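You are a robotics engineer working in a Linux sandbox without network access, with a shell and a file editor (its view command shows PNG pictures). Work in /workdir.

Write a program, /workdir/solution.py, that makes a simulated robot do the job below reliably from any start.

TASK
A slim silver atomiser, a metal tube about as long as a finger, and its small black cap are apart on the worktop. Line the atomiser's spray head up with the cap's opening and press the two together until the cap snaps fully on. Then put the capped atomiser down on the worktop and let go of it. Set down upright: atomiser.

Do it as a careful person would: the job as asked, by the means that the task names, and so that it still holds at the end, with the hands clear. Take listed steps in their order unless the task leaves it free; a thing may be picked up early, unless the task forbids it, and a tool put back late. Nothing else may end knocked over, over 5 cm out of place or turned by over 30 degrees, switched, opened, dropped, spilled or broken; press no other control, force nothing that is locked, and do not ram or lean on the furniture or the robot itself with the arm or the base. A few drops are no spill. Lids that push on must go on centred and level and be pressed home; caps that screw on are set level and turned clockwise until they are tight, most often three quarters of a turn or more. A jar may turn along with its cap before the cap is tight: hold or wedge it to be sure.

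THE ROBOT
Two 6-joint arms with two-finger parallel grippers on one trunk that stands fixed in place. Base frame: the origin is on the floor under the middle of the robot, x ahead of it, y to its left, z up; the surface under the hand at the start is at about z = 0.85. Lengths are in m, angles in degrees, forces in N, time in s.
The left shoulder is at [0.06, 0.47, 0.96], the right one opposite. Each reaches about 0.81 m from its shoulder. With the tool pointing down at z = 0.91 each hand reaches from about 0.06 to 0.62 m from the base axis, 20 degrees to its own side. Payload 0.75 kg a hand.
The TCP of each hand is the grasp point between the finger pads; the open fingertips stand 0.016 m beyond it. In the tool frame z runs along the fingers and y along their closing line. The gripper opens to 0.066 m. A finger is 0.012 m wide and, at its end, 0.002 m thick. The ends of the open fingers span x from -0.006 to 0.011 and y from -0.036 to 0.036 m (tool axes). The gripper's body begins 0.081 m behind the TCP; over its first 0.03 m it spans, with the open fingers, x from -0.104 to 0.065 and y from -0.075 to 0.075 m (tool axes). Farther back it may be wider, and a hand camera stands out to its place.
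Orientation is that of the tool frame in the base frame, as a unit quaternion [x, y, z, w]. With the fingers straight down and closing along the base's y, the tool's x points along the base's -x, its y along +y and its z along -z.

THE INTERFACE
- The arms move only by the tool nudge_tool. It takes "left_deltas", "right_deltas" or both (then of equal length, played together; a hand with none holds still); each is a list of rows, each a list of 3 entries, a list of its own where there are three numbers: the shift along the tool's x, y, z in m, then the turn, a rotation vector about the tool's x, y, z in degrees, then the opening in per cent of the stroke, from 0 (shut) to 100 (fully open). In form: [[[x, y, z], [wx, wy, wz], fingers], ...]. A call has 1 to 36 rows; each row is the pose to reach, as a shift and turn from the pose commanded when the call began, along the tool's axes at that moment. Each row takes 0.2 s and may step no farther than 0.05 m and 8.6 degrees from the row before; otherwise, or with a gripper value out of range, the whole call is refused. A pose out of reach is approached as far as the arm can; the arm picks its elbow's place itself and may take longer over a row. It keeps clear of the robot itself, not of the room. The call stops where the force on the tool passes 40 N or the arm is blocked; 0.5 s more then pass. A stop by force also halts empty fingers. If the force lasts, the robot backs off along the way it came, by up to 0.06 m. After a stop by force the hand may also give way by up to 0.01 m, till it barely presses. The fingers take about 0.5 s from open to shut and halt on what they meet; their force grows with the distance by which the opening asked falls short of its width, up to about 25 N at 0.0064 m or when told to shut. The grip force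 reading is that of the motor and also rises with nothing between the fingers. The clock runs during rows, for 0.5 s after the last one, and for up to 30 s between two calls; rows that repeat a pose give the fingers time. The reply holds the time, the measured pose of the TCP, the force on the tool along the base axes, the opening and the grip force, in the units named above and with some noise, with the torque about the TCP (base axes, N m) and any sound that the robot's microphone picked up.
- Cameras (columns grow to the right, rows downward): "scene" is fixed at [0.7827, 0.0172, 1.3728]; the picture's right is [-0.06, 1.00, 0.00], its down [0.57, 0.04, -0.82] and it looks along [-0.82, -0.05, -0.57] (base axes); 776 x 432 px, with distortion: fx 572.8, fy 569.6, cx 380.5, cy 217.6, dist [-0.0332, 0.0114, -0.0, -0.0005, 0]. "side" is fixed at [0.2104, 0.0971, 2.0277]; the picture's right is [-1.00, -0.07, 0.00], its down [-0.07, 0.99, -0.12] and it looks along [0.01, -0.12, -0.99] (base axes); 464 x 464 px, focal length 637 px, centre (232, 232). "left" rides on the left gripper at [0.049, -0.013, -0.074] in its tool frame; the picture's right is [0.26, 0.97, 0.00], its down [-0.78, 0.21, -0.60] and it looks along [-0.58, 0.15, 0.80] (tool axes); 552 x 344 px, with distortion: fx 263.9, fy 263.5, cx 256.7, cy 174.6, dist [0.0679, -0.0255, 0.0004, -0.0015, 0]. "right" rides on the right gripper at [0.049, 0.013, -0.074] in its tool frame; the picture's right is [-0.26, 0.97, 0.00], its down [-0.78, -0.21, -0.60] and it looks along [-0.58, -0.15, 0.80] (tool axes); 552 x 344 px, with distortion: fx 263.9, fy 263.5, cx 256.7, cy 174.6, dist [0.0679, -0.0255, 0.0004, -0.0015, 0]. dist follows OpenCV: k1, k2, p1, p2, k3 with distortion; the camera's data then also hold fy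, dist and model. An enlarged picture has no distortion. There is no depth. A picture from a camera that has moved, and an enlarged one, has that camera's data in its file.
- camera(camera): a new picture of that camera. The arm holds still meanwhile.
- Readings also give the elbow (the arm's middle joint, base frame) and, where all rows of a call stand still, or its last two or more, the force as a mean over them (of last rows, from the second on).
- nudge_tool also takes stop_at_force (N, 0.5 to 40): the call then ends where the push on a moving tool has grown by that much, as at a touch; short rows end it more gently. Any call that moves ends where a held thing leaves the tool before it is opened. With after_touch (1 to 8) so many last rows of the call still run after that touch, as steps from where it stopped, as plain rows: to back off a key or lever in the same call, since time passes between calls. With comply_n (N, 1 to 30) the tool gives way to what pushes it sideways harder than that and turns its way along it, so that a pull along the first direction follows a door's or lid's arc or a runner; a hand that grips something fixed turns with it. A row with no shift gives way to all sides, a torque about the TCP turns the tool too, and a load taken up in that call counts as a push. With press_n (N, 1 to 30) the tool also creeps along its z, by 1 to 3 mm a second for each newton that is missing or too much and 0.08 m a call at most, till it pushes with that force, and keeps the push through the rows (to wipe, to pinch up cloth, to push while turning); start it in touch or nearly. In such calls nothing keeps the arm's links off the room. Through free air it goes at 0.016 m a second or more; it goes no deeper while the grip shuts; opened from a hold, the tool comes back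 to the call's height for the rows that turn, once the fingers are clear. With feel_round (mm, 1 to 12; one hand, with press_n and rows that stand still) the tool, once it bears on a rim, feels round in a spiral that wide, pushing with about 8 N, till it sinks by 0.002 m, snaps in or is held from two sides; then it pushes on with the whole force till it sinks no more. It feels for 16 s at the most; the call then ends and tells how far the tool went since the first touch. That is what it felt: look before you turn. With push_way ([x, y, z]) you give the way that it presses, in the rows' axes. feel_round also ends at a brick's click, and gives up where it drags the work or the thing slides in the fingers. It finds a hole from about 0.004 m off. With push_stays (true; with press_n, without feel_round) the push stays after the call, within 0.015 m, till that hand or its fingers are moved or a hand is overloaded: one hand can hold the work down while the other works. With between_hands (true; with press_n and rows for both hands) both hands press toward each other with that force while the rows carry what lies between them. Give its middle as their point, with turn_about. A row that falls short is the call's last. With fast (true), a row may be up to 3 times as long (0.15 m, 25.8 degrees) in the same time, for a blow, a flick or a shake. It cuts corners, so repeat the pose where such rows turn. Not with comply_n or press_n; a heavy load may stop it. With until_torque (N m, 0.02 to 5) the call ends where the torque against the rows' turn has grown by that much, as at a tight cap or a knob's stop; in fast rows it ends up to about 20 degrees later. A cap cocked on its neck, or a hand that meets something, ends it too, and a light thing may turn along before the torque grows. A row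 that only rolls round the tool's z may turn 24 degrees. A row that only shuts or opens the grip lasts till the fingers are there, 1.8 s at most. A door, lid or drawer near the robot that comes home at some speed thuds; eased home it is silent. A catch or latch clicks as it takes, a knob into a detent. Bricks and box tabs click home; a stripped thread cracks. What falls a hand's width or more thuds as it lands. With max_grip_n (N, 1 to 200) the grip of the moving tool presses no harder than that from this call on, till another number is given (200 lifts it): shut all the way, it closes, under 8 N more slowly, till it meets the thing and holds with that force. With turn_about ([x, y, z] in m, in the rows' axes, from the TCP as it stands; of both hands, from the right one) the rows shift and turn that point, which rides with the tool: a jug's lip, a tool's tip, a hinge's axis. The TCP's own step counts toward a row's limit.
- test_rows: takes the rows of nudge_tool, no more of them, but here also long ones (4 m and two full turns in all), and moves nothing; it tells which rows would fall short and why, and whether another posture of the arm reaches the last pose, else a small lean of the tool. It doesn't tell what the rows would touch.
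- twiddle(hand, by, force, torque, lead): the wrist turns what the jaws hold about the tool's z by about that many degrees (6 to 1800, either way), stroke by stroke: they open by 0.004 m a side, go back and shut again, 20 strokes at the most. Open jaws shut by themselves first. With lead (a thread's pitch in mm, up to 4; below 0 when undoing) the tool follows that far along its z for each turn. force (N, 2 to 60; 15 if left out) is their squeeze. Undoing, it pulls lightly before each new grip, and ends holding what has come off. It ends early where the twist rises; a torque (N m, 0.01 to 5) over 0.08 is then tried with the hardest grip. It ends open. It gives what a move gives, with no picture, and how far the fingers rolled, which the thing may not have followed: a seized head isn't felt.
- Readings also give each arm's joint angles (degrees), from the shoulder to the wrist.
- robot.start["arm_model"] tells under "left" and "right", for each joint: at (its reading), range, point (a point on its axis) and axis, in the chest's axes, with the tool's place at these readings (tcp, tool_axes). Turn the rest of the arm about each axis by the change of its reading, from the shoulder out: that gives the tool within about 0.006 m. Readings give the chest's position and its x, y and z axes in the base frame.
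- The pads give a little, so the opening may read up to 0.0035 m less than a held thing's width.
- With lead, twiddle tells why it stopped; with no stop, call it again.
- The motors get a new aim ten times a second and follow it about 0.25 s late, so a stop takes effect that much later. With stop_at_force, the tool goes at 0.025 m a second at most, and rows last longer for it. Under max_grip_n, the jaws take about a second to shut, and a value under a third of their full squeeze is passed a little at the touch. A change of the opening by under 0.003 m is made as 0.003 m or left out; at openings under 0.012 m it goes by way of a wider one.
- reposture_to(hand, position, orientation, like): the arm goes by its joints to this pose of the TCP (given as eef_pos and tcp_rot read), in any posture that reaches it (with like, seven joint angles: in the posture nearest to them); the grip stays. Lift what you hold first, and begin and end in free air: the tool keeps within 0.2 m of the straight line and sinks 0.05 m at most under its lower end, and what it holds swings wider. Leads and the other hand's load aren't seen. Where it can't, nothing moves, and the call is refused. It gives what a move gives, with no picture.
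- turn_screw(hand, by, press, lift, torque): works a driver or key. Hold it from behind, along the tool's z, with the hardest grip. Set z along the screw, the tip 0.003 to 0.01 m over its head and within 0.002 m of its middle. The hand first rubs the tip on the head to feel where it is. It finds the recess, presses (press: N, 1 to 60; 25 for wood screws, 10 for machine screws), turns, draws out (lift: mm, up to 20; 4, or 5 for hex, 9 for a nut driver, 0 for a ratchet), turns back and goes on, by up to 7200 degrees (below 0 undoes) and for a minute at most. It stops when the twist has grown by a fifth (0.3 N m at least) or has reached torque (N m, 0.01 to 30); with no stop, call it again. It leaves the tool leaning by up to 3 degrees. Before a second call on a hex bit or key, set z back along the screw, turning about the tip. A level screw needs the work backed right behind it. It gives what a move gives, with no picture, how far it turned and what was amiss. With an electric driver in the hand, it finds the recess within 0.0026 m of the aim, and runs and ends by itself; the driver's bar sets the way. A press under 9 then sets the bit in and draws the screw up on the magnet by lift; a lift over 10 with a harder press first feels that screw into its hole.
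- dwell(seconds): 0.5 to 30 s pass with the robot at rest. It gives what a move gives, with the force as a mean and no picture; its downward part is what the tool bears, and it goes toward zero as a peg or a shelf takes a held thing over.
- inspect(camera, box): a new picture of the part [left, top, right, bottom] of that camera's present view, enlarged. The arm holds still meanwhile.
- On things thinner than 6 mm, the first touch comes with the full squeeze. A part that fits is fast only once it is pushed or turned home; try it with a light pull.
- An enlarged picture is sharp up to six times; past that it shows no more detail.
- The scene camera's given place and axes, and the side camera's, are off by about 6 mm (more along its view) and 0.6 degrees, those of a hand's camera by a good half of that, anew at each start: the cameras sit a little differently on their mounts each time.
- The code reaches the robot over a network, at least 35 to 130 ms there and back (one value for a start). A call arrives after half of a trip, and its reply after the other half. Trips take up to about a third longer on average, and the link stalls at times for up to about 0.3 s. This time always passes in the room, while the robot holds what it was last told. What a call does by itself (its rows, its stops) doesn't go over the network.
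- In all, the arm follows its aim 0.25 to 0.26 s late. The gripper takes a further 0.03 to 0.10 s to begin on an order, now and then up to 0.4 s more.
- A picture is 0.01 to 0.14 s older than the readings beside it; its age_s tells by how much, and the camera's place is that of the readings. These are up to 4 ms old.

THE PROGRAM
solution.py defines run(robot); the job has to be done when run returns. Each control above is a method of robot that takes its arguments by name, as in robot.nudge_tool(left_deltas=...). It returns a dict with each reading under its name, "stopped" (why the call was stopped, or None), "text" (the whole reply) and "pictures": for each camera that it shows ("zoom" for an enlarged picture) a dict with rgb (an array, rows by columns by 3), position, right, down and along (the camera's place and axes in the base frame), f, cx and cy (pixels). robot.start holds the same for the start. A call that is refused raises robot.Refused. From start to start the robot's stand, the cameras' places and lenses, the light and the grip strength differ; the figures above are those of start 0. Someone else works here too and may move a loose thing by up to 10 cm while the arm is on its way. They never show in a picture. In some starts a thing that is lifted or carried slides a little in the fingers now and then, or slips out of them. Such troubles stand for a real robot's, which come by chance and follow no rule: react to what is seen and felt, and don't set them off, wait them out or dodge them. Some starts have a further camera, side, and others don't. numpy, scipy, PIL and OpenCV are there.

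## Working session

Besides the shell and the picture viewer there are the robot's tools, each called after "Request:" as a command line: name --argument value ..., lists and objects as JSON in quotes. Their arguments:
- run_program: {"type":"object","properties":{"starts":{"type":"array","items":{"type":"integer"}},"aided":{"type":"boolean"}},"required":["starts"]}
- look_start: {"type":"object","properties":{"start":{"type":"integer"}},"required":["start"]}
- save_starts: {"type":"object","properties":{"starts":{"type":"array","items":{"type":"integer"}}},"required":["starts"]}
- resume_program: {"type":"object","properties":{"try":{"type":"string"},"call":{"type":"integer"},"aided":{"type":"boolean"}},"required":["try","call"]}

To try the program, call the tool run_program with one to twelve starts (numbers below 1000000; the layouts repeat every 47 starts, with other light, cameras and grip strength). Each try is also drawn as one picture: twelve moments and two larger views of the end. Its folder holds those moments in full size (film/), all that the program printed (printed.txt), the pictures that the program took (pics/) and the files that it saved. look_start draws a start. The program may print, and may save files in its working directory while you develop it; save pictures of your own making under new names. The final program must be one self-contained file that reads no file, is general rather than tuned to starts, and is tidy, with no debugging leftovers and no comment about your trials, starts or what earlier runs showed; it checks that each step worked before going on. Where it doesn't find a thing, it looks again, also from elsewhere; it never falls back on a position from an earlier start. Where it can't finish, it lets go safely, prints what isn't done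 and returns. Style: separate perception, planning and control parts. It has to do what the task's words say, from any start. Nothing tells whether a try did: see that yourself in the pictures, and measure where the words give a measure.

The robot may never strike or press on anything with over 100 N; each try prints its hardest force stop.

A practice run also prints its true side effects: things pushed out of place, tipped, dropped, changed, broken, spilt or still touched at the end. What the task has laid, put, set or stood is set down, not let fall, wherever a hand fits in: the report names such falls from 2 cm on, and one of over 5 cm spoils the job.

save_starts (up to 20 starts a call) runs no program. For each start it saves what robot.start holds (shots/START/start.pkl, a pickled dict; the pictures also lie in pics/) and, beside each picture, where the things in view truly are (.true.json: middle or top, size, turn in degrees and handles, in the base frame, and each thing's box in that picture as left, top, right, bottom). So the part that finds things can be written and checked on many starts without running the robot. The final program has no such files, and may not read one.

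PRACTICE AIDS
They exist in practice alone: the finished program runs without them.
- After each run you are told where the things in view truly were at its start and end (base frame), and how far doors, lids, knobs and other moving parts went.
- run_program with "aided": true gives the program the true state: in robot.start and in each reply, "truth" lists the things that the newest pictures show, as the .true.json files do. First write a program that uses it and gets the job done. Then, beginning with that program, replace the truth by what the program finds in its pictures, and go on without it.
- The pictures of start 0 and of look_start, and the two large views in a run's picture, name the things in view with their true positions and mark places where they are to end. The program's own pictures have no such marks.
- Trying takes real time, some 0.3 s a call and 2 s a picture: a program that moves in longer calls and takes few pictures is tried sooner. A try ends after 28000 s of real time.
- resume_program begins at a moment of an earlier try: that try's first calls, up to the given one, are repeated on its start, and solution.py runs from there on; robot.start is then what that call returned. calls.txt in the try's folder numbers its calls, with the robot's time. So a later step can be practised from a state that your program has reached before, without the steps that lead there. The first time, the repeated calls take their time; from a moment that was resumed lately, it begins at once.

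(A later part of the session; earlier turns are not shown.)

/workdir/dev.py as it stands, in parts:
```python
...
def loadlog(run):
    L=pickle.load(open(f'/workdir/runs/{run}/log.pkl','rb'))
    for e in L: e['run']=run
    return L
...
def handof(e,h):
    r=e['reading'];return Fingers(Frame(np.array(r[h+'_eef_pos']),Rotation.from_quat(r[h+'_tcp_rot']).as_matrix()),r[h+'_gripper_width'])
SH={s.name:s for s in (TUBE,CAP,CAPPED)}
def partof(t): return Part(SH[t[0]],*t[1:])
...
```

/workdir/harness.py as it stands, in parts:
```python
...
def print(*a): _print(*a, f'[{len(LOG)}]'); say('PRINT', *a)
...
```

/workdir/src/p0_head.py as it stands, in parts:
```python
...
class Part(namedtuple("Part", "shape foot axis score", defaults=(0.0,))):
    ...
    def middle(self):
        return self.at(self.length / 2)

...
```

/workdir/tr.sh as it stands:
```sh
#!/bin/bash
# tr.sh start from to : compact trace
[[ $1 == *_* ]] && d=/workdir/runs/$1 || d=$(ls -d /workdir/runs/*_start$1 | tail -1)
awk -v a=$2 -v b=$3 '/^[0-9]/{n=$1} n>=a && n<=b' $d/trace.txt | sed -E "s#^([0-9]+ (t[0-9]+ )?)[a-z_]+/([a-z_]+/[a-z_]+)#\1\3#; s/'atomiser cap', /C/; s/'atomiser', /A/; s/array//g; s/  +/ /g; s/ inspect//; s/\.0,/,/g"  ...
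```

Request:
run_program --starts '[39,33,32,31,30,29]' --aided true

```text
start 39: the program ran to its end; ended at 251 s after 172 calls; force stops 0; side effects: atomiser was let fall 4 cm into its place; picture: runs/030_start39/film.png
truly, at the start (base frame, m): atomiser middle [0.367, -0.1, 0.858], turned -90.0 degrees; worktop top [0.63, -0.22, 0.85], turned -90.0 degrees; atomiser cap middle [0.4, 0.03, 0.862], turned -90.0 degrees; cereal bowl middle [0.61, 0.17, 0.884], turned -90.0 degrees; kitchen scale tare button middle [0.554, -0.305, 0.869], slid to -0.0 (shut 0.0, open 0.002); sponge middle [0.58, 0.33, 0.866]; slice of bread middle [0.629, -0.031, 0.863]; side plate middle [0.63, -0.03, 0.86], turned -90.0 degrees; top left drawer middle [0.492, 0.228, 0.689], slid to 0.0 (shut 0.0, open 0.4); kitchen scale middle [0.64, -0.25, 0.859], turned -90.0 degrees; tumbler middle [0.565, -0.44, 0.896], turned -90.0 degrees; top right drawer middle [0.492, -0.218, 0.689], slid to 0.0 (shut 0.0, open 0.4); dish brush middle [0.735, 0.19, 0.87], turned -87.0 degrees
truly, at the end (base frame, m): atomiser middle [0.382, -0.11, 0.893], turned -63.0 degrees; worktop top [0.63, -0.22, 0.85], turned -90.0 degrees; atomiser cap middle [0.382, -0.11, 0.929], turned -93.0 degrees; sponge middle [0.58, 0.33, 0.866]; tumbler middle [0.565, -0.44, 0.896], turned -90.0 degrees; cereal bowl middle [0.61, 0.17, 0.884], turned -90.0 degrees; kitchen scale middle [0.64, -0.25, 0.859], turned -90.0 degrees; top right drawer middle [0.492, -0.218, 0.689], slid to 0.0 (shut 0.0, open 0.4); top left drawer middle [0.492, 0.228, 0.689], slid to 0.0 (shut 0.0, open 0.4)
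truly, parts that move: kitchen scale tare button slides from 0 (shut) to 2 (open) mm: -0 at the start, -0 to -0 on the way, -0 at the end; top left drawer slides from 0 (shut) to 400 (open) mm: 0 at the start, 0 to 0 on the way, 0 at the end; top right drawer slides from 0 (shut) to 400 (open) mm: 0 at the start, 0 to 0 on the way, 0 at the end; toaster cancel button slides from 0 (shut) to 2 (open) mm: -0 at the start, -0 to -0 on the way, -0 at the end; middle right drawer slides from 0 (shut) to 400 (open) mm: 0 at the start, 0 to 0 on the way, 0 at the end
FAULTS ['tube-swing']
Starting over: the atomiser is no longer in front of the right hand. [11]
INJECT tube-swing 27 30 [33]
Starting over: the atomiser is not in the right hand. [34]
Starting over: the atomiser had to be laid anew. [75]
The atomiser is capped and stands on the worktop. [172]
calls 172 pics 46 cpu 32 t 250.4

start 33: the program ran to its end; ended at 364 s after 242 calls; force stops 0; side effects: none; picture: runs/030_start33/film.png
truly, at the start (base frame, m): atomiser middle [0.367, -0.1, 0.858], turned -90.0 degrees; worktop top [0.63, -0.22, 0.85], turned -90.0 degrees; atomiser cap middle [0.4, 0.03, 0.862], turned -90.0 degrees; kitchen scale tare button middle [0.554, -0.305, 0.869], slid to -0.0 (shut 0.0, open 0.002); tumbler middle [0.565, -0.44, 0.896], turned -90.0 degrees; kitchen scale middle [0.64, -0.25, 0.859], turned -90.0 degrees; cereal bowl middle [0.61, 0.17, 0.884], turned -90.0 degrees; slice of bread middle [0.629, -0.031, 0.863]; side plate middle [0.63, -0.03, 0.86], turned -90.0 degrees; toaster cancel button middle [0.675, -0.44, 0.888], slid to -0.0 (shut 0.0, open 0.002); sponge middle [0.58, 0.33, 0.866]; top right drawer middle [0.492, -0.218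, 0.689], slid to 0.0 (shut 0.0, open 0.4); top left drawer middle [0.492, 0.228, 0.689], slid to 0.0 (shut 0.0, open 0.4); mug middle [0.575, -0.61, 0.897], turned -110.0 degrees; dish brush middle [0.735, 0.19, 0.87], turned -87.0 degrees
truly, at the end (base frame, m): atomiser middle [0.403, -0.106, 0.893], turned -43.0 degrees; atomiser cap middle [0.403, -0.106, 0.929], turned -100.0 degrees; sponge middle [0.58, 0.33, 0.866]; tumbler middle [0.565, -0.44, 0.896], turned -90.0 degrees; cereal bowl middle [0.61, 0.17, 0.884], turned -90.0 degrees; kitchen scale middle [0.64, -0.25, 0.859], turned -90.0 degrees; top left drawer middle [0.492, 0.228, 0.689], slid to 0.0 (shut 0.0, open 0.4); top right drawer middle [0.492, -0.218, 0.689], slid to 0.0 (shut 0.0, open 0.4)
truly, parts that move: kitchen scale tare button slides from 0 (shut) to 2 (open) mm: -0 at the start, -0 to -0 on the way, -0 at the end; toaster cancel button slides from 0 (shut) to 2 (open) mm: -0 at the start, -0 to -0 on the way, -0 at the end; top right drawer slides from 0 (shut) to 400 (open) mm: 0 at the start, 0 to 0 on the way, 0 at the end; top left drawer slides from 0 (shut) to 400 (open) mm: 0 at the start, 0 to 0 on the way, 0 at the end; middle right drawer slides from 0 (shut) to 400 (open) mm: 0 at the start, 0 to 0 on the way, 0 at the end
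FAULTS ['tube-stand']
Starting over: the atomiser is no longer in front of the right hand. [11]
INJECT tube-stand 1 2 [50]
Starting over: the atomiser is not in the right hand. [51]
The atomiser is capped and stands on the worktop. [242]
calls 242 pics 119 cpu 112 t 364.3

start 32: the program ran to its end; ended at 1625 s after 1129 calls; force stops 0; side effects: atomiser was dropped, not set down; atomiser was let fall 5 cm into its place; picture: runs/030_start32/film.png
truly, at the start (base frame, m): atomiser middle [0.367, -0.05, 0.858], turned -90.0 degrees; worktop top [0.63, -0.17, 0.85], turned -90.0 degrees; atomiser cap middle [0.4, 0.08, 0.862], turned -90.0 degrees; kitchen scale tare button middle [0.554, -0.255, 0.869], slid to -0.0 (shut 0.0, open 0.002); cereal bowl middle [0.61, 0.22, 0.884], turned -90.0 degrees; sponge middle [0.58, 0.38, 0.866]; kitchen scale middle [0.64, -0.2, 0.859], turned -90.0 degrees; slice of bread middle [0.629, 0.02, 0.863]; side plate middle [0.63, 0.02, 0.86], turned -90.0 degrees; top right drawer middle [0.492, -0.168, 0.689], slid to 0.0 (shut 0.0, open 0.4); tumbler middle [0.565, -0.39, 0.896], turned -90.0 degrees; top left drawer middle [0.492, 0.278, 0.689], slid to 0.0 (shut 0.0, open 0.4); dish brush middle [0.735, 0.24, 0.87], turned -87.0 degrees
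truly, at the end (base frame, m): atomiser middle [0.295, -0.055, 0.858], turned -108.0 degrees; worktop top [0.63, -0.17, 0.85], turned -90.0 degrees; atomiser cap middle [0.4, 0.08, 0.862], turned -90.0 degrees; kitchen scale tare button middle [0.554, -0.255, 0.869], slid to -0.0 (shut 0.0, open 0.002); tumbler middle [0.565, -0.39, 0.896], turned -90.0 degrees; sponge middle [0.58, 0.38, 0.866]; cereal bowl middle [0.61, 0.22, 0.884], turned -90.0 degrees; kitchen scale middle [0.64, -0.2, 0.859], turned -90.0 degrees; top left drawer middle [0.492, 0.278, 0.689], slid to 0.0 (shut 0.0, open 0.4); top right drawer middle [0.492, -0.168, 0.689], slid to 0.0 (shut 0.0, open 0.4); mug middle [0.575, -0.56, 0.897], turned -110.0 degrees; toaster cancel button middle [0.675, -0.39, 0.888], slid to -0.0 (shut 0.0, open 0.002)
truly, parts that move: kitchen scale tare button slides from 0 (shut) to 2 (open) mm: -0 at the start, -0 to -0 on the way, -0 at the end; top right drawer slides from 0 (shut) to 400 (open) mm: 0 at the start, 0 to 0 on the way, 0 at the end; top left drawer slides from 0 (shut) to 400 (open) mm: 0 at the start, 0 to 0 on the way, 0 at the end; toaster cancel button slides from 0 (shut) to 2 (open) mm: -0 at the start, -0 to -0 on the way, -0 at the end; middle right drawer slides from 0 (shut) to 400 (open) mm: 0 at the start, 0 to 0 on the way, 0 at the end; toaster browning dial turns from 0 (shut) to 250 (open) degrees: 100 at the start, 100 to 100 on the way, 100 at the end; toaster lever slides from 0 (shut) to 76 (open) mm: -0 at the start, -0 to -0 on the way, -0 at the end; dial turns from 0 (shut) to 355 (open) degrees: 0 at the start, 0 to 0 on the way, 0 at the end
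FAULTS ['tube-swing']
INJECT tube-swing 14 30 [24]
Starting over: the atomiser is not in the right hand. [25]
Starting over: the right hand does not settle round the atomiser. [71]
Starting over: the right hand does not settle round the atomiser. [122]
Starting over: the right hand does not settle round the atomiser. [197]
Starting over: the atomiser is not where it was. [239]
Starting over: the atomiser is not where it was. [268]
Starting over: the right hand does not settle round the atomiser. [337]
Starting over: the atomiser is not where it was. [377]
Starting over: the atomiser is not where it was. [408]
Starting over: the atomiser is not where it was. [440]
Starting over: the atomiser is not where it was. [473]
Starting over: the right hand does not settle round the atomiser. [545]
Starting over: the atomiser is not where it was. [579]
Starting over: the right hand does not settle round the atomiser. [649]
Starting over: the atomiser is not where it was. [681]
Starting over: the right hand does not settle round the atomiser. [749]
Starting over: the atomiser is not where it was. [783]
Starting over: the right hand does not settle round the atomiser. [855]
Starting over: the atomiser is not where it was. [889]
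Starting over: the atomiser is not where it was. [919]
Starting over: the right hand does not settle round the atomiser. [989]
Starting over: the atomiser is not where it was. [1026]
Starting over: the right hand does not settle round the atomiser. [1094]
Starting over: the atomiser is not where it was. [1128]
Not done: the cap is not snapped onto the atomiser. [1129]
calls 1129 pics 551 cpu 401 t 1625.4

start 31: the program ran to its end; ended at 355 s after 234 calls; force stops 0; side effects: none; picture: runs/030_start31/film.png
truly, at the start (base frame, m): atomiser middle [0.417, 0.0, 0.858], turned -90.0 degrees; worktop top [0.68, -0.12, 0.85], turned -90.0 degrees; atomiser cap middle [0.45, 0.13, 0.862], turned -90.0 degrees; kitchen scale tare button middle [0.604, -0.205, 0.869], slid to -0.0 (shut 0.0, open 0.002); cereal bowl middle [0.66, 0.27, 0.884], turned -90.0 degrees; kitchen scale middle [0.69, -0.15, 0.859], turned -90.0 degrees; top right drawer middle [0.542, -0.118, 0.689], slid to 0.0 (shut 0.0, open 0.4); sponge middle [0.63, 0.43, 0.866]; tumbler middle [0.615, -0.34, 0.896], turned -90.0 degrees; slice of bread middle [0.679, 0.07, 0.863]; side plate middle [0.68, 0.07, 0.86], turned -90.0 degrees; top left drawer middle [0.542, 0.328, 0.689], slid to 0.0 (shut 0.0, open 0.4)
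truly, at the end (base frame, m): atomiser middle [0.422, -0.001, 0.893], turned -162.0 degrees; worktop top [0.68, -0.12, 0.85], turned -90.0 degrees; atomiser cap middle [0.422, -0.001, 0.929], turned -103.0 degrees; kitchen scale tare button middle [0.604, -0.205, 0.869], slid to -0.0 (shut 0.0, open 0.002); tumbler middle [0.615, -0.34, 0.896], turned -90.0 degrees; cereal bowl middle [0.66, 0.27, 0.884], turned -90.0 degrees; sponge middle [0.63, 0.43, 0.866]; mug middle [0.625, -0.51, 0.897], turned -110.0 degrees
truly, parts that move: kitchen scale tare button slides from 0 (shut) to 2 (open) mm: -0 at the start, -0 to -0 on the way, -0 at the end; top right drawer slides from 0 (shut) to 400 (open) mm: 0 at the start, 0 to 0 on the way, 0 at the end; top left drawer slides from 0 (shut) to 400 (open) mm: 0 at the start, 0 to 0 on the way, 0 at the end; toaster cancel button slides from 0 (shut) to 2 (open) mm: -0 at the start, -0 to -0 on the way, -0 at the end; middle right drawer slides from 0 (shut) to 400 (open) mm: 0 at the start, 0 to 0 on the way, 0 at the end
FAULTS ['tube-lift']
Starting over: the atomiser is no longer in front of the right hand. [12]
Starting over: the atomiser had to be laid anew. [62]
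INJECT tube-lift 2 5 [80]
Starting over: the atomiser is not in the right hand. [81]
The atomiser is capped and stands on the worktop. [234]
calls 234 pics 93 cpu 92 t 354.6

start 30: the program ran to its end; ended at 192 s after 129 calls; force stops 0; side effects: none; picture: runs/030_start30/film.png
truly, at the start (base frame, m): atomiser middle [0.367, -0.1, 0.858], turned -90.0 degrees; worktop top [0.63, -0.22, 0.85], turned -90.0 degrees; atomiser cap middle [0.4, 0.03, 0.862], turned -90.0 degrees; cereal bowl middle [0.61, 0.17, 0.884], turned -90.0 degrees; sponge middle [0.58, 0.33, 0.866]; slice of bread middle [0.629, -0.03, 0.863]; side plate middle [0.63, -0.03, 0.86], turned -90.0 degrees; top left drawer middle [0.492, 0.228, 0.689], slid to 0.0 (shut 0.0, open 0.4); kitchen scale tare button middle [0.554, -0.305, 0.869], slid to -0.0 (shut 0.0, open 0.002); dish brush middle [0.735, 0.19, 0.87], turned -87.0 degrees
truly, at the end (base frame, m): atomiser middle [0.37, -0.107, 0.893], turned 159.0 degrees; atomiser cap middle [0.37, -0.107, 0.929], turned -102.0 degrees; kitchen scale tare button middle [0.554, -0.305, 0.869], slid to -0.0 (shut 0.0, open 0.002); sponge middle [0.58, 0.33, 0.866]; tumbler middle [0.565, -0.44, 0.896], turned -90.0 degrees; cereal bowl middle [0.61, 0.17, 0.884], turned -90.0 degrees; kitchen scale middle [0.64, -0.25, 0.859], turned -90.0 degrees; top left drawer middle [0.492, 0.228, 0.689], slid to 0.0 (shut 0.0, open 0.4); top right drawer middle [0.492, -0.218, 0.689], slid to 0.0 (shut 0.0, open 0.4)
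truly, parts that move: top left drawer slides from 0 (shut) to 400 (open) mm: 0 at the start, 0 to 0 on the way, 0 at the end; kitchen scale tare button slides from 0 (shut) to 2 (open) mm: -0 at the start, -0 to -0 on the way, -0 at the end; top right drawer slides from 0 (shut) to 400 (open) mm: 0 at the start, 0 to 0 on the way, 0 at the end
FAULTS ['tube-swing']
INJECT tube-swing 13 32 [25]
Starting over: the atomiser is not in the right hand. [26]
The atomiser is capped and stands on the worktop. [129]
calls 129 pics 36 cpu 26 t 191.5

start 29: the program ran to its end; ended at 220 s after 134 calls; force stops 0; side effects: none; picture: runs/030_start29/film.png
truly, at the start (base frame, m): atomiser middle [0.367, -0.05, 0.858], turned -90.0 degrees; worktop top [0.63, -0.17, 0.85], turned -90.0 degrees; atomiser cap middle [0.4, 0.08, 0.862], turned -90.0 degrees; cereal bowl middle [0.61, 0.22, 0.884], turned -90.0 degrees; kitchen scale tare button middle [0.554, -0.255, 0.869], slid to -0.0 (shut 0.0, open 0.002); sponge middle [0.58, 0.38, 0.866]; slice of bread middle [0.629, 0.019, 0.863]; side plate middle [0.63, 0.02, 0.86], turned -90.0 degrees; top left drawer middle [0.492, 0.278, 0.689], slid to 0.0 (shut 0.0, open 0.4); kitchen scale middle [0.64, -0.2, 0.859], turned -90.0 degrees; top right drawer middle [0.492, -0.168, 0.689], slid to 0.0 (shut 0.0, open 0.4)
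truly, at the end (base frame, m): atomiser middle [0.359, -0.046, 0.893], turned -169.0 degrees; worktop top [0.63, -0.17, 0.85], turned -90.0 degrees; atomiser cap middle [0.359, -0.046, 0.929], turned -101.0 degrees; kitchen scale tare button middle [0.554, -0.255, 0.869], slid to -0.0 (shut 0.0, open 0.002); tumbler middle [0.565, -0.39, 0.896], turned -90.0 degrees; cereal bowl middle [0.61, 0.22, 0.884], turned -90.0 degrees; kitchen scale middle [0.64, -0.2, 0.859], turned -90.0 degrees; top left drawer middle [0.492, 0.278, 0.689], slid to 0.0 (shut 0.0, open 0.4); top right drawer middle [0.492, -0.168, 0.689], slid to 0.0 (shut 0.0, open 0.4); mug middle [0.575, -0.56, 0.897], turned -110.0 degrees
truly, parts that move: kitchen scale tare button slides from 0 (shut) to 2 (open) mm: -0 at the start, -0 to -0 on the way, -0 at the end; top left drawer slides from 0 (shut) to 400 (open) mm: 0 at the start, 0 to 0 on the way, 0 at the end; top right drawer slides from 0 (shut) to 400 (open) mm: 0 at the start, 0 to 0 on the way, 0 at the end; middle right drawer slides from 0 (shut) to 400 (open) mm: 0 at the start, 0 to 0 on the way, 0 at the end
FAULTS ['tube-swing']
INJECT tube-swing 27 30 [24]
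Starting over: the atomiser is not in the right hand. [25]
Starting over: the atomiser is not where it was. [40]
The atomiser is capped and stands on the worktop. [134]
calls 134 pics 48 cpu 38 t 219.9
```

```bash
cd /workdir && ./tr.sh 030_start39 33 78 "fit " | head -70; echo; ./tr.sh 030_start32 24 71 | head -90
```

```text
33 t54 hold_upright/swing_to r 33 [ 367.5 -115.5 940.2] w 0.0 Fz 5.3 
PRINT Starting over: the atomiser is not in the right hand.
34 t56 back_off/set_opening r 3 [ 367.6 -115.5 940.3] w 0.0499 Fz -0.8 
35 locate/find scene camera [(A[0.4, -0.094, 0.858], -67, 90), (C[0.4, 0.03, 0.862], -90, 0)]
36 find/decide scene [(A[0.4, -0.094, 0.858], -67, 90), (C[0.4, 0.03, 0.862], -90, 0)]
37 t67 pick_up/swing_to r 36 [392.1 -97.2 938.7] w 0.0659 Fz -3.4 
38 t68 pick_up/swing_to r 4 [404.4 -98.6 946.9] w 0.0659 Fz -4.0 
39 find_again/find right camera [(A[0.4, -0.094, 0.858], -67, 90), (C[0.4, 0.03, 0.862], -90, 0)]
40 find/decide right [(A[0.4, -0.094, 0.858], -67, 90), (C[0.4, 0.03, 0.862], -90, 0)]
41 t71 move/move r 5 [399.8 -89.5 901.1] w 0.0499 Fz 5.1 
42 look/check right [(A[0.4, -0.094, 0.858], -67, 90), (C[0.4, 0.03, 0.862], -90, 0)]
43 t73 move/move r 2 [398.4 -88.1 899.1] w 0.0499 Fz -1.5 
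44 t74 close_in/lower_to_touch r 3 [397.4 -88.7 892.9] w 0.0499 Fz -0.9 
45 t75 close_in/lower_to_touch r 3 [398.2 -88. 890.9] w 0.0499 Fz 4.3 
46 t76 close_in/lower_to_touch r 3 [398.8 -87.1 887.3] w 0.0499 Fz 6.0 
47 t77 close_in/lower_to_touch r 3 [399.3 -86.6 882.3] w 0.0499 Fz 4.4 
48 t79 close_in/lower_to_touch r 3 [399.3 -86.5 878.1] w 0.0499 Fz 6.0 
49 t80 close_in/lower_to_touch r 3 [399.6 -86.7 873.3] w 0.0499 Fz 5.0 
50 t81 close_in/lower_to_touch r 3 [399.2 -86.4 868.5] w 0.0499 Fz 5.3 
51 t82 close_in/lower_to_touch r 3 [399.5 -86.1 867. ] w 0.0494 Fz 12.8 
52 t83 lower_to_touch/press r 2 [400.1 -85.7 869.1] w 0.0499 Fz 0.3 
53 look/check right camera [(A[0.4, -0.094, 0.858], -67, 90), (C[0.4, 0.03, 0.862], -90, 0)]
54 t85 grasp/set_opening r 3 [400.4 -85.2 869.2] w 0.0142 Fz 1.8 
 >> grasp ('right', ([43.6, 88.7]), ([ 2.9, 0. , 12.6]))
55 t86 move/move r 5 [399.6 -84.3 909.3] w 0.0142 Fz -8.1 
56 t87 move/move r 2 [399.7 -83.5 909.6] w 0.0142 Fz -0.4 
57 t95 lay_down/swing_to r 36 [ 372.6 -103.7 911.6] w 0.0142 Fz -1.5 
58 t98 lay_down/swing_to r 9 [ 367.2 -110.5 912.5] w 0.0142 Fz -1.1 
59 t99 lay_down/lower_to_touch r 3 [ 367.4 -110.2 907.8] w 0.0142 Fz 3.1 
60 t100 lay_down/lower_to_touch r 3 [ 367.9 -109.5 906.6] w 0.0142 Fz 2.5 
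61 t101 lay_down/lower_to_touch r 3 [ 368. -109.2 904.3] w 0.0142 Fz 5.1 
62 t102 lay_down/lower_to_touch r 3 [ 368.1 -109. 900.1] w 0.0143 Fz 5.8 
63 t103 lay_down/lower_to_touch r 3 [ 368.2 -108.9 894.6] w 0.0143 Fz 4.4 
64 t105 lay_down/lower_to_touch r 3 [ 368.2 -109.1 890.5] w 0.0143 Fz 5.6 
65 t106 lay_down/lower_to_touch r 3 [ 368. -109. 886.5] w 0.0143 Fz 5.0 
66 t107 lay_down/lower_to_touch r 3 [ 368.2 -108.4 881.1] w 0.0143 Fz 6.4 
67 t108 lay_down/lower_to_touch r 3 [ 368.3 -108.3 876.6] w 0.0143 Fz 4.3 
68 t109 lay_down/lower_to_touch r 3 [ 368.7 -108.3 871.8] w 0.0143 Fz 5.7 
69 t111 lay_down/lower_to_touch r 3 [ 368.7 -108.1 868.9] w 0.0143 Fz 8.0 
70 t112 lay_down/lower_to_touch r 3 [ 369.1 -107.4 868.3] w 0.0144 Fz 16.5 
71 t113 lower_to_touch/press r 2 [ 369.2 -107.3 868.6] w 0.0144 Fz -1.7 
72 t114 let_go/set_opening r 3 [ 369.1 -107.1 868.8] w 0.0194 Fz -2.4 
73 t115 let_go/set_opening r 3 [ 369.7 -106.6 868.9] w 0.0494 Fz -2.0 
74 t117 move/move r 6 [ 368.3 -107.4 927.4] w 0.0494 Fz -9.5 
PRINT Starting over: the atomiser had to be laid anew.
75 t120 pick_up/swing_to r 9 [ 377.1 -104.2 956.3] w 0.066 Fz -0.7 
76 find_again/find right camera [(A[0.375, -0.11, 0.858], 103, 90), (C[0.4, 0.03, 0.862], -90, 0)]
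77 find/decide right [(A[0.375, -0.11, 0.858], 103, 90), (C[0.4, 0.03, 0.862], -90, 0)]
78 t123 move/move r 6 [ 372.7 -104.5 899.8] w 0.0501 Fz 5.9 

24 t42 hold_upright/swing_to r 20 [317.7 -67.4 927.7] w 0.0 Fz -1.6 
PRINT Starting over: the atomiser is not in the right hand.
25 t44 back_off/set_opening r 3 [317.7 -67.5 927.9] w 0.0493 Fz -1.9 
26 locate/find scene camera [(A[0.295, -0.055, 0.858], -108, 90), (C[0.4, 0.08, 0.862], -90, 0)]
27 find/decide scene [(A[0.295, -0.055, 0.858], -108, 90), (C[0.4, 0.08, 0.862], -90, 0)]
 fit atomis 0.45 [292.2 -69.5 858.2] [-0.95 0.31 0. ] moved [-3.6 -1.5 0.4] 3.7
 fit atomis 0.08 [294. -69.8 858.2] [ 0.93 -0.36 0.05] moved [-1.8 -1.8 0.5] 2.8
28 t50 pick_up/swing_to r 16 [296.1 -71.9 963.4] w 0.0661 Fz -3.0 
29 find_again/find right camera [(A[0.295, -0.055, 0.858], -108, 90), (C[0.4, 0.08, 0.862], -90, 0)]
30 find/decide right [(A[0.295, -0.055, 0.858], -108, 90), (C[0.4, 0.08, 0.862], -90, 0)]
 fit atomis 0.34 [291.3 -54.2 856.8] [-0.95 0.31 0.05] moved [-4.8 5.5 -1. ] 6.2
 fit atomis 0.11 [295.4 -58.7 872.6] [ 0.95 -0.32 0. ] moved [-0.7 0.9 14.8] 5.1
31 t54 move/move r 6 [290.9 -54.3 894.9] w 0.0499 Fz 3.1 
32 look/check right [(A[0.295, -0.055, 0.858], -108, 90), (C[0.4, 0.08, 0.862], -90, 0)]
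 fit atomis 0.47 [292.3 -54.3 857. ] [-0.95 0.31 0.04] moved [ 1. -0.1 0.3] 0.8
33 t55 move/move r 2 [288.6 -51.8 895.7] w 0.0499 Fz 2.8 
34 t56 close_in/lower_to_touch r 3 [288.8 -51.2 891.7] w 0.0499 Fz 4.5 
35 t57 close_in/lower_to_touch r 3 [289. -50.3 888.3] w 0.0499 Fz 5.1 
36 t58 close_in/lower_to_touch r 3 [289. -50.3 883.9] w 0.0499 Fz 5.3 
37 t60 close_in/lower_to_touch r 3 [289.2 -50.4 878.9] w 0.0499 Fz 5.1 
38 t61 close_in/lower_to_touch r 3 [288.9 -50.7 874.3] w 0.0499 Fz 6.5 
39 t62 close_in/lower_to_touch r 3 [289. -50.1 869.1] w 0.0499 Fz 5.9 
40 t63 close_in/lower_to_touch r 3 [288.7 -50.3 866. ] w 0.0499 Fz 6.6 
41 t65 close_in/lower_to_touch r 3 [288.7 -49.9 865.9] w 0.0505 Fz 14.0 
42 t66 lower_to_touch/press r 2 [288.6 -50.2 866. ] w 0.0502 Fz 2.1 
43 look/check right camera [(A[0.295, -0.055, 0.858], -108, 90), (C[0.4, 0.08, 0.862], -90, 0)]
 fit atomis 0.49 [290.5 -54. 850.1] [-0.94 0.31 0.11] moved [-1.8 0.3 -8.5] 4.3
44 t68 move/move r 4 [288.6 -50.4 891.2] w 0.0499 Fz -9.0 
45 t69 move/move r 3 [285.7 -52. 892.5] w 0.0499 Fz -4.4 
46 t70 close_in/lower_to_touch r 3 [285.4 -50.5 890.8] w 0.0499 Fz 2.2 
47 t71 close_in/lower_to_touch r 3 [285.9 -50.4 888.1] w 0.0499 Fz 4.9 
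48 t72 close_in/lower_to_touch r 3 [285.4 -50.7 883.6] w 0.0499 Fz 5.6 
49 t74 close_in/lower_to_touch r 3 [285.5 -50.7 878.6] w 0.0499 Fz 5.3 
50 t75 close_in/lower_to_touch r 3 [285.7 -50.2 875. ] w 0.0499 Fz 5.2 
51 t76 close_in/lower_to_touch r 3 [285.5 -50.8 870.4] w 0.0499 Fz 5.9 
52 t77 close_in/lower_to_touch r 3 [285.8 -50.5 866.8] w 0.0502 Fz 7.7 
53 t78 close_in/lower_to_touch r 3 [285.8 -50.1 866.8] w 0.0508 Fz 13.2 
54 t80 lower_to_touch/press r 2 [285.7 -50.5 866.8] w 0.0502 Fz -4.4 
55 look/check right camera [(A[0.295, -0.055, 0.858], -108, 90), (C[0.4, 0.08, 0.862], -90, 0)]
 fit atomis 0.54 [290.7 -53.6 850.6] [-0.94 0.31 0.11] moved [ 0.2 0.4 -4.8] 0.3
56 t81 move/move r 4 [285.1 -50.5 896. ] w 0.0499 Fz -7.6 
57 t82 move/move r 2 [287.2 -51.7 901.1] w 0.0499 Fz 0.2 
58 t84 close_in/lower_to_touch r 3 [287.5 -52. 899.1] w 0.0499 Fz 4.1 
59 t85 close_in/lower_to_touch r 3 [288.1 -50.9 894.9] w 0.0499 Fz 5.8 
60 t86 close_in/lower_to_touch r 3 [287.8 -50.9 890.2] w 0.0499 Fz 5.7 
61 t87 close_in/lower_to_touch r 3 [287.6 -51.2 885.8] w 0.0499 Fz 4.9 
62 t88 close_in/lower_to_touch r 3 [287.6 -51.2 881.1] w 0.0499 Fz 6.1 
63 t90 close_in/lower_to_touch r 3 [287.7 -50.7 877.5] w 0.0499 Fz 5.8 
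64 t91 close_in/lower_to_touch r 3 [287.9 -50.7 872.2] w 0.0499 Fz 5.4 
65 t92 close_in/lower_to_touch r 3 [287.9 -50.5 867.4] w 0.0499 Fz 5.0 
66 t93 close_in/lower_to_touch r 3 [288.4 -49.8 866.4] w 0.0496 Fz 11.0 
67 t94 close_in/lower_to_touch r 3 [288.2 -49.6 866.2] w 0.0508 Fz 17.6 
68 t95 lower_to_touch/press r 2 [288.1 -49.8 866.4] w 0.0499 Fz -2.4 
69 look/check right camera [(A[0.295, -0.055, 0.858], -108, 90), (C[0.4, 0.08, 0.862], -90, 0)]
 fit atomis 0.49 [290.3 -53.5 849.8] [-0.94 0.31 0.12] moved [-0.4 0.1 -5.7] 0.6
70 t97 move/move r 4 [288.8 -51. 892.8] w 0.0499 Fz -7.7 
PRINT Starting over: the right hand does not settle round the atomiser.
71 locate/find scene camera [(A[0.295, -0.055, 0.858], -108, 90), (C[0.4, 0.08, 0.862], -90, 0)]
```

```bash
cd /workdir && python vw.py W520 030_start32:26,29,30,32,43,55; ./tr.sh 030_start32 197 270 "lower_to" | head -70
```

```text
197 locate/find scene camera [(A[0.295, -0.055, 0.858], -108, 90), (C[0.4, 0.08, 0.862], -90, 0)]
198 find/decide scene [(A[0.295, -0.055, 0.858], -108, 90), (C[0.4, 0.08, 0.862], -90, 0)]
 fit atomis 0.05 [ 411.8 -161.4 859.2] [-0.11 0.99 0.05] moved [ 1.2 -8.3 1.5] 4.9
 fit atomis 0.02 [ 410.4 -143.1 855.7] [ 0.11 -0.99 -0.02] moved [-0.2 9.9 -2. ] 4.1
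199 locate/find side camera [(A[0.295, -0.055, 0.858], -108, 90), (C[0.4, 0.08, 0.862], -90, 0)]
200 find/decide side [(A[0.295, -0.055, 0.858], -108, 90), (C[0.4, 0.08, 0.862], -90, 0)]
 fit atomis -0.06 [ 582.8 -407.7 857.4] [0.76 0.65 0.03] moved [-5.4 0.8 -0.3] 5.1
 fit atomis -0.04 [ 583. -409. 855.7] [-0.67 -0.74 0.04] moved [-5.2 -0.5 -2. ] 3.6
201 find/decide side [(A[0.295, -0.055, 0.858], -108, 90), (C[0.4, 0.08, 0.862], -90, 0)]
 fit atomis 0.02 [ 566.8 -495.6 858.1] [-1. 0.08 -0.01] moved [-1.5 -2.7 0.3] 1.3
 fit atomis 0.05 [ 562.6 -496.7 857.6] [ 1. -0.02 -0.01] moved [-5.7 -3.8 -0.1] 2.4
202 find/decide side [(A[0.295, -0.055, 0.858], -108, 90), (C[0.4, 0.08, 0.862], -90, 0)]
 fit atomis 0.08 [ 560.6 -187.3 857.3] [-0. 1. 0.01] moved [ 2. 6.7 -0.4] 0.8
 fit atomis 0.06 [ 561.5 -186.2 857.5] [ 0.04 -1. 0.03] moved [ 2.9 7.8 -0.2] 2.6
203 t283 park/swing_to r 24 [ 280.6 -271.5 1054.5] w 0.0499 Fz 2.8 
204 locate/find scene camera [(A[0.295, -0.055, 0.858], -108, 90), (C[0.4, 0.08, 0.862], -90, 0)]
205 find/decide scene [(A[0.295, -0.055, 0.858], -108, 90), (C[0.4, 0.08, 0.862], -90, 0)]
 fit atomis 0.48 [292.1 -69.4 858.4] [-0.95 0.32 0. ] moved [-4.2 -1.4 0.6] 4.6
 fit atomis 0.1 [293.8 -70.4 858. ] [ 0.92 -0.38 0.04] moved [-2.5 -2.4 0.2] 2.6
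206 locate/find side camera [(A[0.295, -0.055, 0.858], -108, 90), (C[0.4, 0.08, 0.862], -90, 0)]
207 find/decide side [(A[0.295, -0.055, 0.858], -108, 90), (C[0.4, 0.08, 0.862], -90, 0)]
 fit atomis 0.3 [295.7 -46.2 855.2] [-0.94 0.33 0.05] moved [-3.4 0.1 -2.6] 3.7
 fit atomis 0.07 [296.7 -45.1 856.8] [ 0.93 -0.38 -0.01] moved [-2.4 1.2 -0.9] 1.0
208 find/decide side [(A[0.295, -0.055, 0.858], -108, 90), (C[0.4, 0.08, 0.862], -90, 0)]
 fit atomis -0.04 [ 584.6 -408.4 856.2] [-0.72 -0.69 -0.03] moved [-4. -1.3 -1.6] 2.0
 fit atomis -0.04 [ 584.1 -407.7 856.9] [0.78 0.62 0.04] moved [-4.5 -0.6 -0.8] 4.4
209 find/decide side [(A[0.295, -0.055, 0.858], -108, 90), (C[0.4, 0.08, 0.862], -90, 0)]
 fit atomis 0.02 [ 566.7 -495.7 858. ] [-1. 0.06 -0.01] moved [-2.4 -2.7 0.3] 0.8
 fit atomis 0.04 [ 565. -495.4 857.7] [ 1. -0.08 0.01] moved [-4. -2.4 -0. ] 1.1
210 find/decide side [(A[0.295, -0.055, 0.858], -108, 90), (C[0.4, 0.08, 0.862], -90, 0)]
 fit atomis 0.09 [ 560.7 -187. 857.1] [-0. 1. 0.02] moved [ 1.8 7. -0.6] 1.0
 fit atomis 0.05 [ 561.5 -186.4 857.5] [ 0.05 -1. 0.01] moved [ 2.6 7.7 -0.2] 2.5
211 t296 cameras/swing_to l 13 [ 261.5 100.2 1064.2] w 0.0661 Fz -10.2 
212 locate/find left camera [(A[0.295, -0.055, 0.858], -108, 90), (C[0.4, 0.08, 0.862], -90, 0)]
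213 find/decide left [(A[0.295, -0.055, 0.858], -108, 90), (C[0.4, 0.08, 0.862], -90, 0)]
 fit atomis 0.12 [310.8 -32.1 858. ] [-0.78 0.63 -0.01] moved [ 6.6 -2.8 0.2] 3.3
 fit atomis 0.08 [303.7 -28.7 852.3] [ 0.83 -0.56 -0.01] moved [-0.5 0.6 -5.4] 2.1
214 t300 cameras/swing_to l 9 [ 378.9 97.6 1069. ] w 0.0661 Fz -14.3 
215 locate/find left camera [(A[0.295, -0.055, 0.858], -108, 90), (C[0.4, 0.08, 0.862], -90, 0)]
216 find/decide left [(A[0.295, -0.055, 0.858], -108, 90), (C[0.4, 0.08, 0.862], -90, 0)]
 fit atomis 0.08 [591. 341.6 851.8] [-0.97 0.24 -0. ] moved [ 3. -5.7 -6. ] 0.7
 fit atomis 0.05 [588.6 342.9 851.8] [ 0.99 -0.16 0.02] moved [ 0.6 -4.4 -5.9] 4.1
217 find/decide left [(A[0.295, -0.055, 0.858], -108, 90), (C[0.4, 0.08, 0.862], -90, 0)]
 fit atomis 0.14 [421.4 -33.8 899. ] [ 0.04 -0.01 1. ] moved [ 14.8 -14.7 6. ] 2.2
218 t307 cameras/swing_to l 17 [ 280.7 302.4 1074.8] w 0.0661 Fz 8.9 
219 locate/find left camera [(A[0.295, -0.055, 0.858], -108, 90), (C[0.4, 0.08, 0.862], -90, 0)]
220 t309 park/swing_to l 7 [ 280.1 270.4 1050.1] w 0.0661 Fz 6.5 
221 t312 cameras/swing_to r 13 [ 262.3 -99.9 1066.3] w 0.0499 Fz -8.0 
222 locate/find right camera [(A[0.295, -0.055, 0.858], -108, 90), (C[0.4, 0.08, 0.862], -90, 0)]
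223 find/decide right [(A[0.295, -0.055, 0.858], -108, 90), (C[0.4, 0.08, 0.862], -90, 0)]
 fit atomis 0.4 [292.4 -49.2 858.5] [-0.95 0.3 0.04] moved [-1.7 4.8 0.7] 4.1
 fit atomis 0.07 [299.3 -52.3 860.9] [ 0.95 -0.31 -0.02] moved [5.1 1.7 3.1] 3.5
224 t316 cameras/swing_to r 9 [ 380. -99.3 1068.4] w 0.0499 Fz -12.8 
225 locate/find right camera [(A[0.295, -0.055, 0.858], -108, 90), (C[0.4, 0.08, 0.862], -90, 0)]
226 find/decide right [(A[0.295, -0.055, 0.858], -108, 90), (C[0.4, 0.08, 0.862], -90, 0)]
 fit atomis 0.06 [ 515.7 -231.5 856.1] [-0.02 1. 0. ] moved [-8.2 -2. -1.6] 2.8
 fit atomis 0.11 [ 530.8 -228.4 853.2] [ 0.01 -1. -0.01] moved [ 6.9 1. -4.6] 4.0
227 find/decide right [(A[0.295, -0.055, 0.858], -108, 90), (C[0.4, 0.08, 0.862], -90, 0)]
 fit atomis 0.12 [415.2 -4.3 902. ] [ 0.02 -0.11 0.99] moved [ 2. -1.8 9. ] 6.3
228 t323 cameras/swing_to r 17 [ 280. -301.6 1072.4] w 0.0499 Fz 6.4 
229 locate/find right camera [(A[0.295, -0.055, 0.858], -108, 90), (C[0.4, 0.08, 0.862], -90, 0)]
230 find/decide right [(A[0.295, -0.055, 0.858], -108, 90), (C[0.4, 0.08, 0.862], -90, 0)]
 fit atomis 0.2 [ 563.3 -177.5 862.1] [0.01 1. 0.01] moved [-4.3 9. 4.3] 0.6
 fit atomis 0.15 [ 564.4 -193.2 860.9] [ 0. -1. -0.02] moved [-3.2 -6.7 3.1] 1.0
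231 t327 park/swing_to r 7 [ 279.7 -270.3 1049.8] w 0.0499 Fz 5.7 
232 t332 pick_up/swing_to r 22 [ 562.2 -216.5 946.3] w 0.0661 Fz -3.0 
233 find_again/find right camera [(A[0.295, -0.055, 0.858], -108, 90), (C[0.4, 0.08, 0.862], -90, 0)]
234 find/decide right [(A[0.295, -0.055, 0.858], -108, 90), (C[0.4, 0.08, 0.862], -90, 0)]
 fit atomis 0.2 [ 533.5 -156.9 857.4] [-0. 1. 0.03] moved [ 7.5 10.3 -0.4] 1.6
 fit atomis 0.11 [ 522.4 -166.6 860.1] [ 0.04 -1. -0. ] moved [-3.6 0.6 2.4] 2.1
```

View /workdir/m.png

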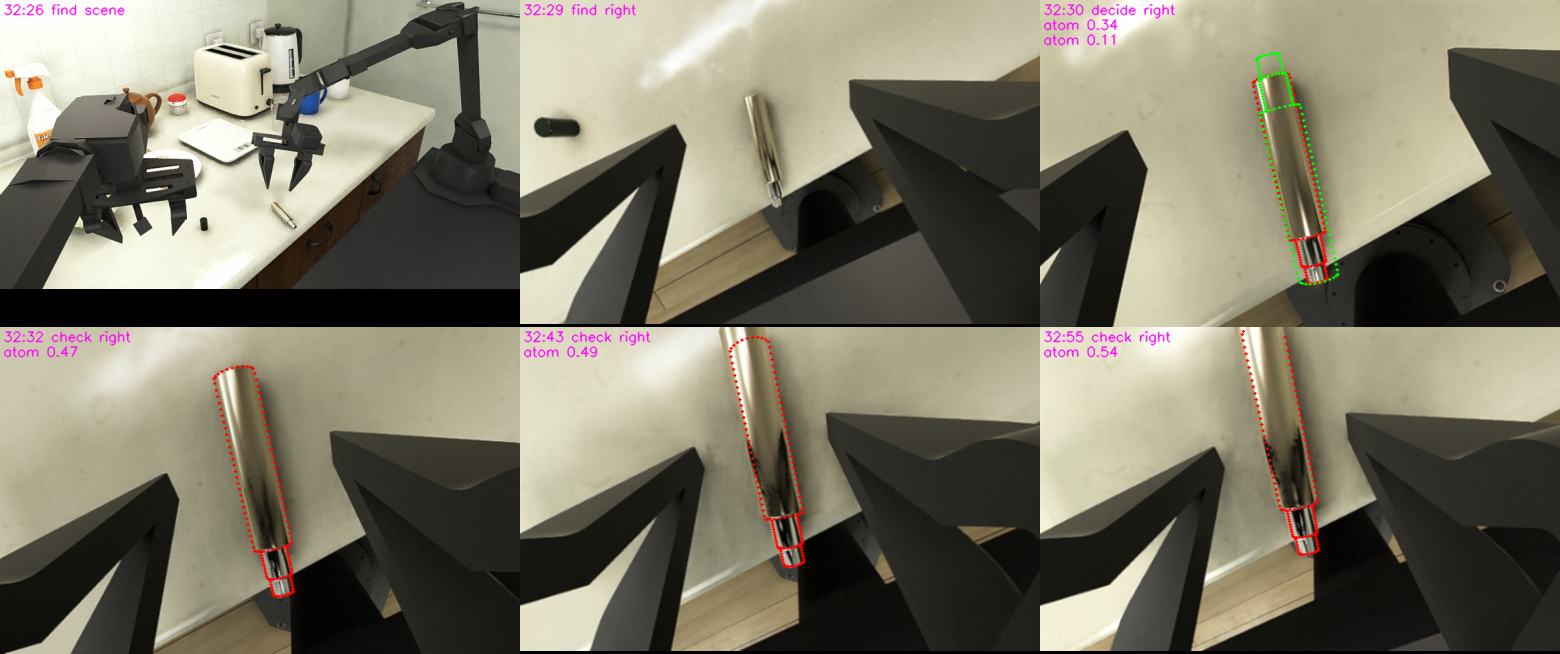

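```bash
cd /workdir && cat dev.py | head -50; cat > t1.py <<'E'
from dev import *
R=[]
for run in [x.split('/')[-1] for x in sorted(glob.glob('/workdir/runs/02[4-9]*')+glob.glob('/workdir/runs/03*'))]:
    try: L=loadlog(run)
    except Exception: continue
    prev=None;n=0
    for i,e in enumerate(L):
        if e['fits'] and e['tag'].endswith('check') and e['cam'] in('left','right'):
            p=partof(e['fits'][-1]['fit'])
            if not p.standing and 'press' in L[i-1]['tag'] and prev is not None and n<4:
                z=e['reading'][e['cam']+'_eef_pos'][2];n+=1
                R.append((run[1:].replace('_start','_'),i,round(z*1000),round((z-prev.middle[2])*1000,1),round((z-p.middle[2])*1000,1),round(p.score,2)))
            prev=p
A=np.array([r[2:] for r in R]);print(len(A));print(np.percentile(A,[0,2,10,50,90,98,100],axis=0))
for r in R:
    if abs(r[3]-7)>6 or abs(r[4]-7)>5: print(r)
E
python t1.py
```

```text
import json,glob,pickle,time,sys
exec(''.join(open(f).read() for f in sorted(glob.glob('/workdir/src/p*.py'))))
np.set_printoptions(precision=4,suppress=True,linewidth=200)
def loadpic(f):
    d=json.load(open(f[:-4]+'.json'));d['rgb']=cv2.imread(f)[...,::-1].copy();return d
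def draw(view,parts,covered=None,S=2,img=None,crop=None):
    im=cv2.resize(view.rgb[...,::-1],None,fx=S,fy=S,interpolation=cv2.INTER_CUBIC) if img is None else img
    allp=[]
    for i,p in enumerate(parts):
        o=Outline(view,p,covered)
        if len(o.rows)==0: continue
        uv=view.project(o.points(p));allp.append(uv)
        for u in uv: cv2.circle(im,tuple(np.round(((u+.5)*S-.5)*16).astype(int).tolist()),20,[(0,0,255),(0,255,0),(255,0,0)][i%3],-1,cv2.LINE_AA,4)
    if crop and allp:
        a=np.vstack(allp)*S;c=(a.min(0)+a.max(0))/2;h=max((a.max(0)-a.min(0)).max()/2*1.15,30)
        M=np.array([[crop/(2*h),0,crop/2-c[0]*crop/(2*h)],[0,crop/(2*h),crop/2-c[1]*crop/(2*h)]])
        im=cv2.warpAffine(im,M,(crop,crop),flags=cv2.INTER_AREA)
    return im
def label(im,t):
    for i,l in enumerate(t.split('\n')): cv2.putText(im,l,(3,14+15*i),0,0.45,(255,0,255),1,cv2.LINE_AA)
    return im
def sheet(ims,cols,f='/workdir/m.png'):
    H=max(i.shape[0] for i in ims);W=max(i.shape[1] for i in ims)
    ims=[np.pad(i,((0,H-i.shape[0]),(0,W-i.shape[1]),(0,0))) for i in ims]
    while len(ims)%cols: ims.append(np.zeros_like(ims[0]))
    cv2.imwrite(f,np.vstack([np.hstack(ims[i:i+cols]) for i in range(0,len(ims),cols)]))
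def loadlog(run):
    L=pickle.load(open(f'/workdir/runs/{run}/log.pkl','rb'))
    for e in L: e['run']=run
    return L
def viewof(e):
    p=dict(list(e['pictures'].values())[0]);p['rgb']=cv2.imread(f"/workdir/runs/{e['run']}/{e['file']}")[...,::-1].copy()
    return View(p,Frame(*e['frame']) if 'frame' in e else None)
def handof(e,h):
    r=e['reading'];return Fingers(Frame(np.array(r[h+'_eef_pos']),Rotation.from_quat(r[h+'_tcp_rot']).as_matrix()),r[h+'_gripper_width'])
SH={s.name:s for s in (TUBE,CAP,CAPPED)}
def partof(t): return Part(SH[t[0]],*t[1:])
def pick(L,tag,cam=None,k=0):
    E=[e for e in L if e['tag']==tag and e.get('file') and (cam is None or e.get('cam')==cam)]
    return E[k] if len(E)>(k if k>=0 else -k-1) else None
def thumb(e,W=390,t=''):
    im=viewof(e).rgb[...,::-1];im=cv2.resize(im,(W,int(W*im.shape[0]/im.shape[1])),interpolation=cv2.INTER_AREA)
    return label(im,f"{e['run'][4:]} {e['tag']} {e.get('cam')} {t}")
47
[[862.      5.5     5.9     0.46 ]
 [862.92    6.88    5.992   0.46 ]
 [865.      8.66    7.8     0.48 ]
 [867.      9.9     9.2     0.53 ]
 [869.4    13.28   16.02    0.59 ]
 [882.     23.972  23.9     0.61 ]
 [882.     24.8    23.9     0.61 ]]
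('24_105', 26, 882, np.float64(24.8), np.float64(23.9), 0.58)
('27_105', 32, 882, np.float64(23.9), np.float64(23.9), 0.61)
('27_105', 79, 876, np.float64(17.4), np.float64(17.6), 0.59)
('30_32', 43, 866, np.float64(9.0), np.float64(15.9), 0.49)
('30_32', 55, 867, np.float64(16.7), np.float64(16.2), 0.54)
('30_32', 69, 866, np.float64(15.8), np.float64(16.6), 0.49)
('30_39', 53, 869, np.float64(10.5), np.float64(12.6), 0.5)
```

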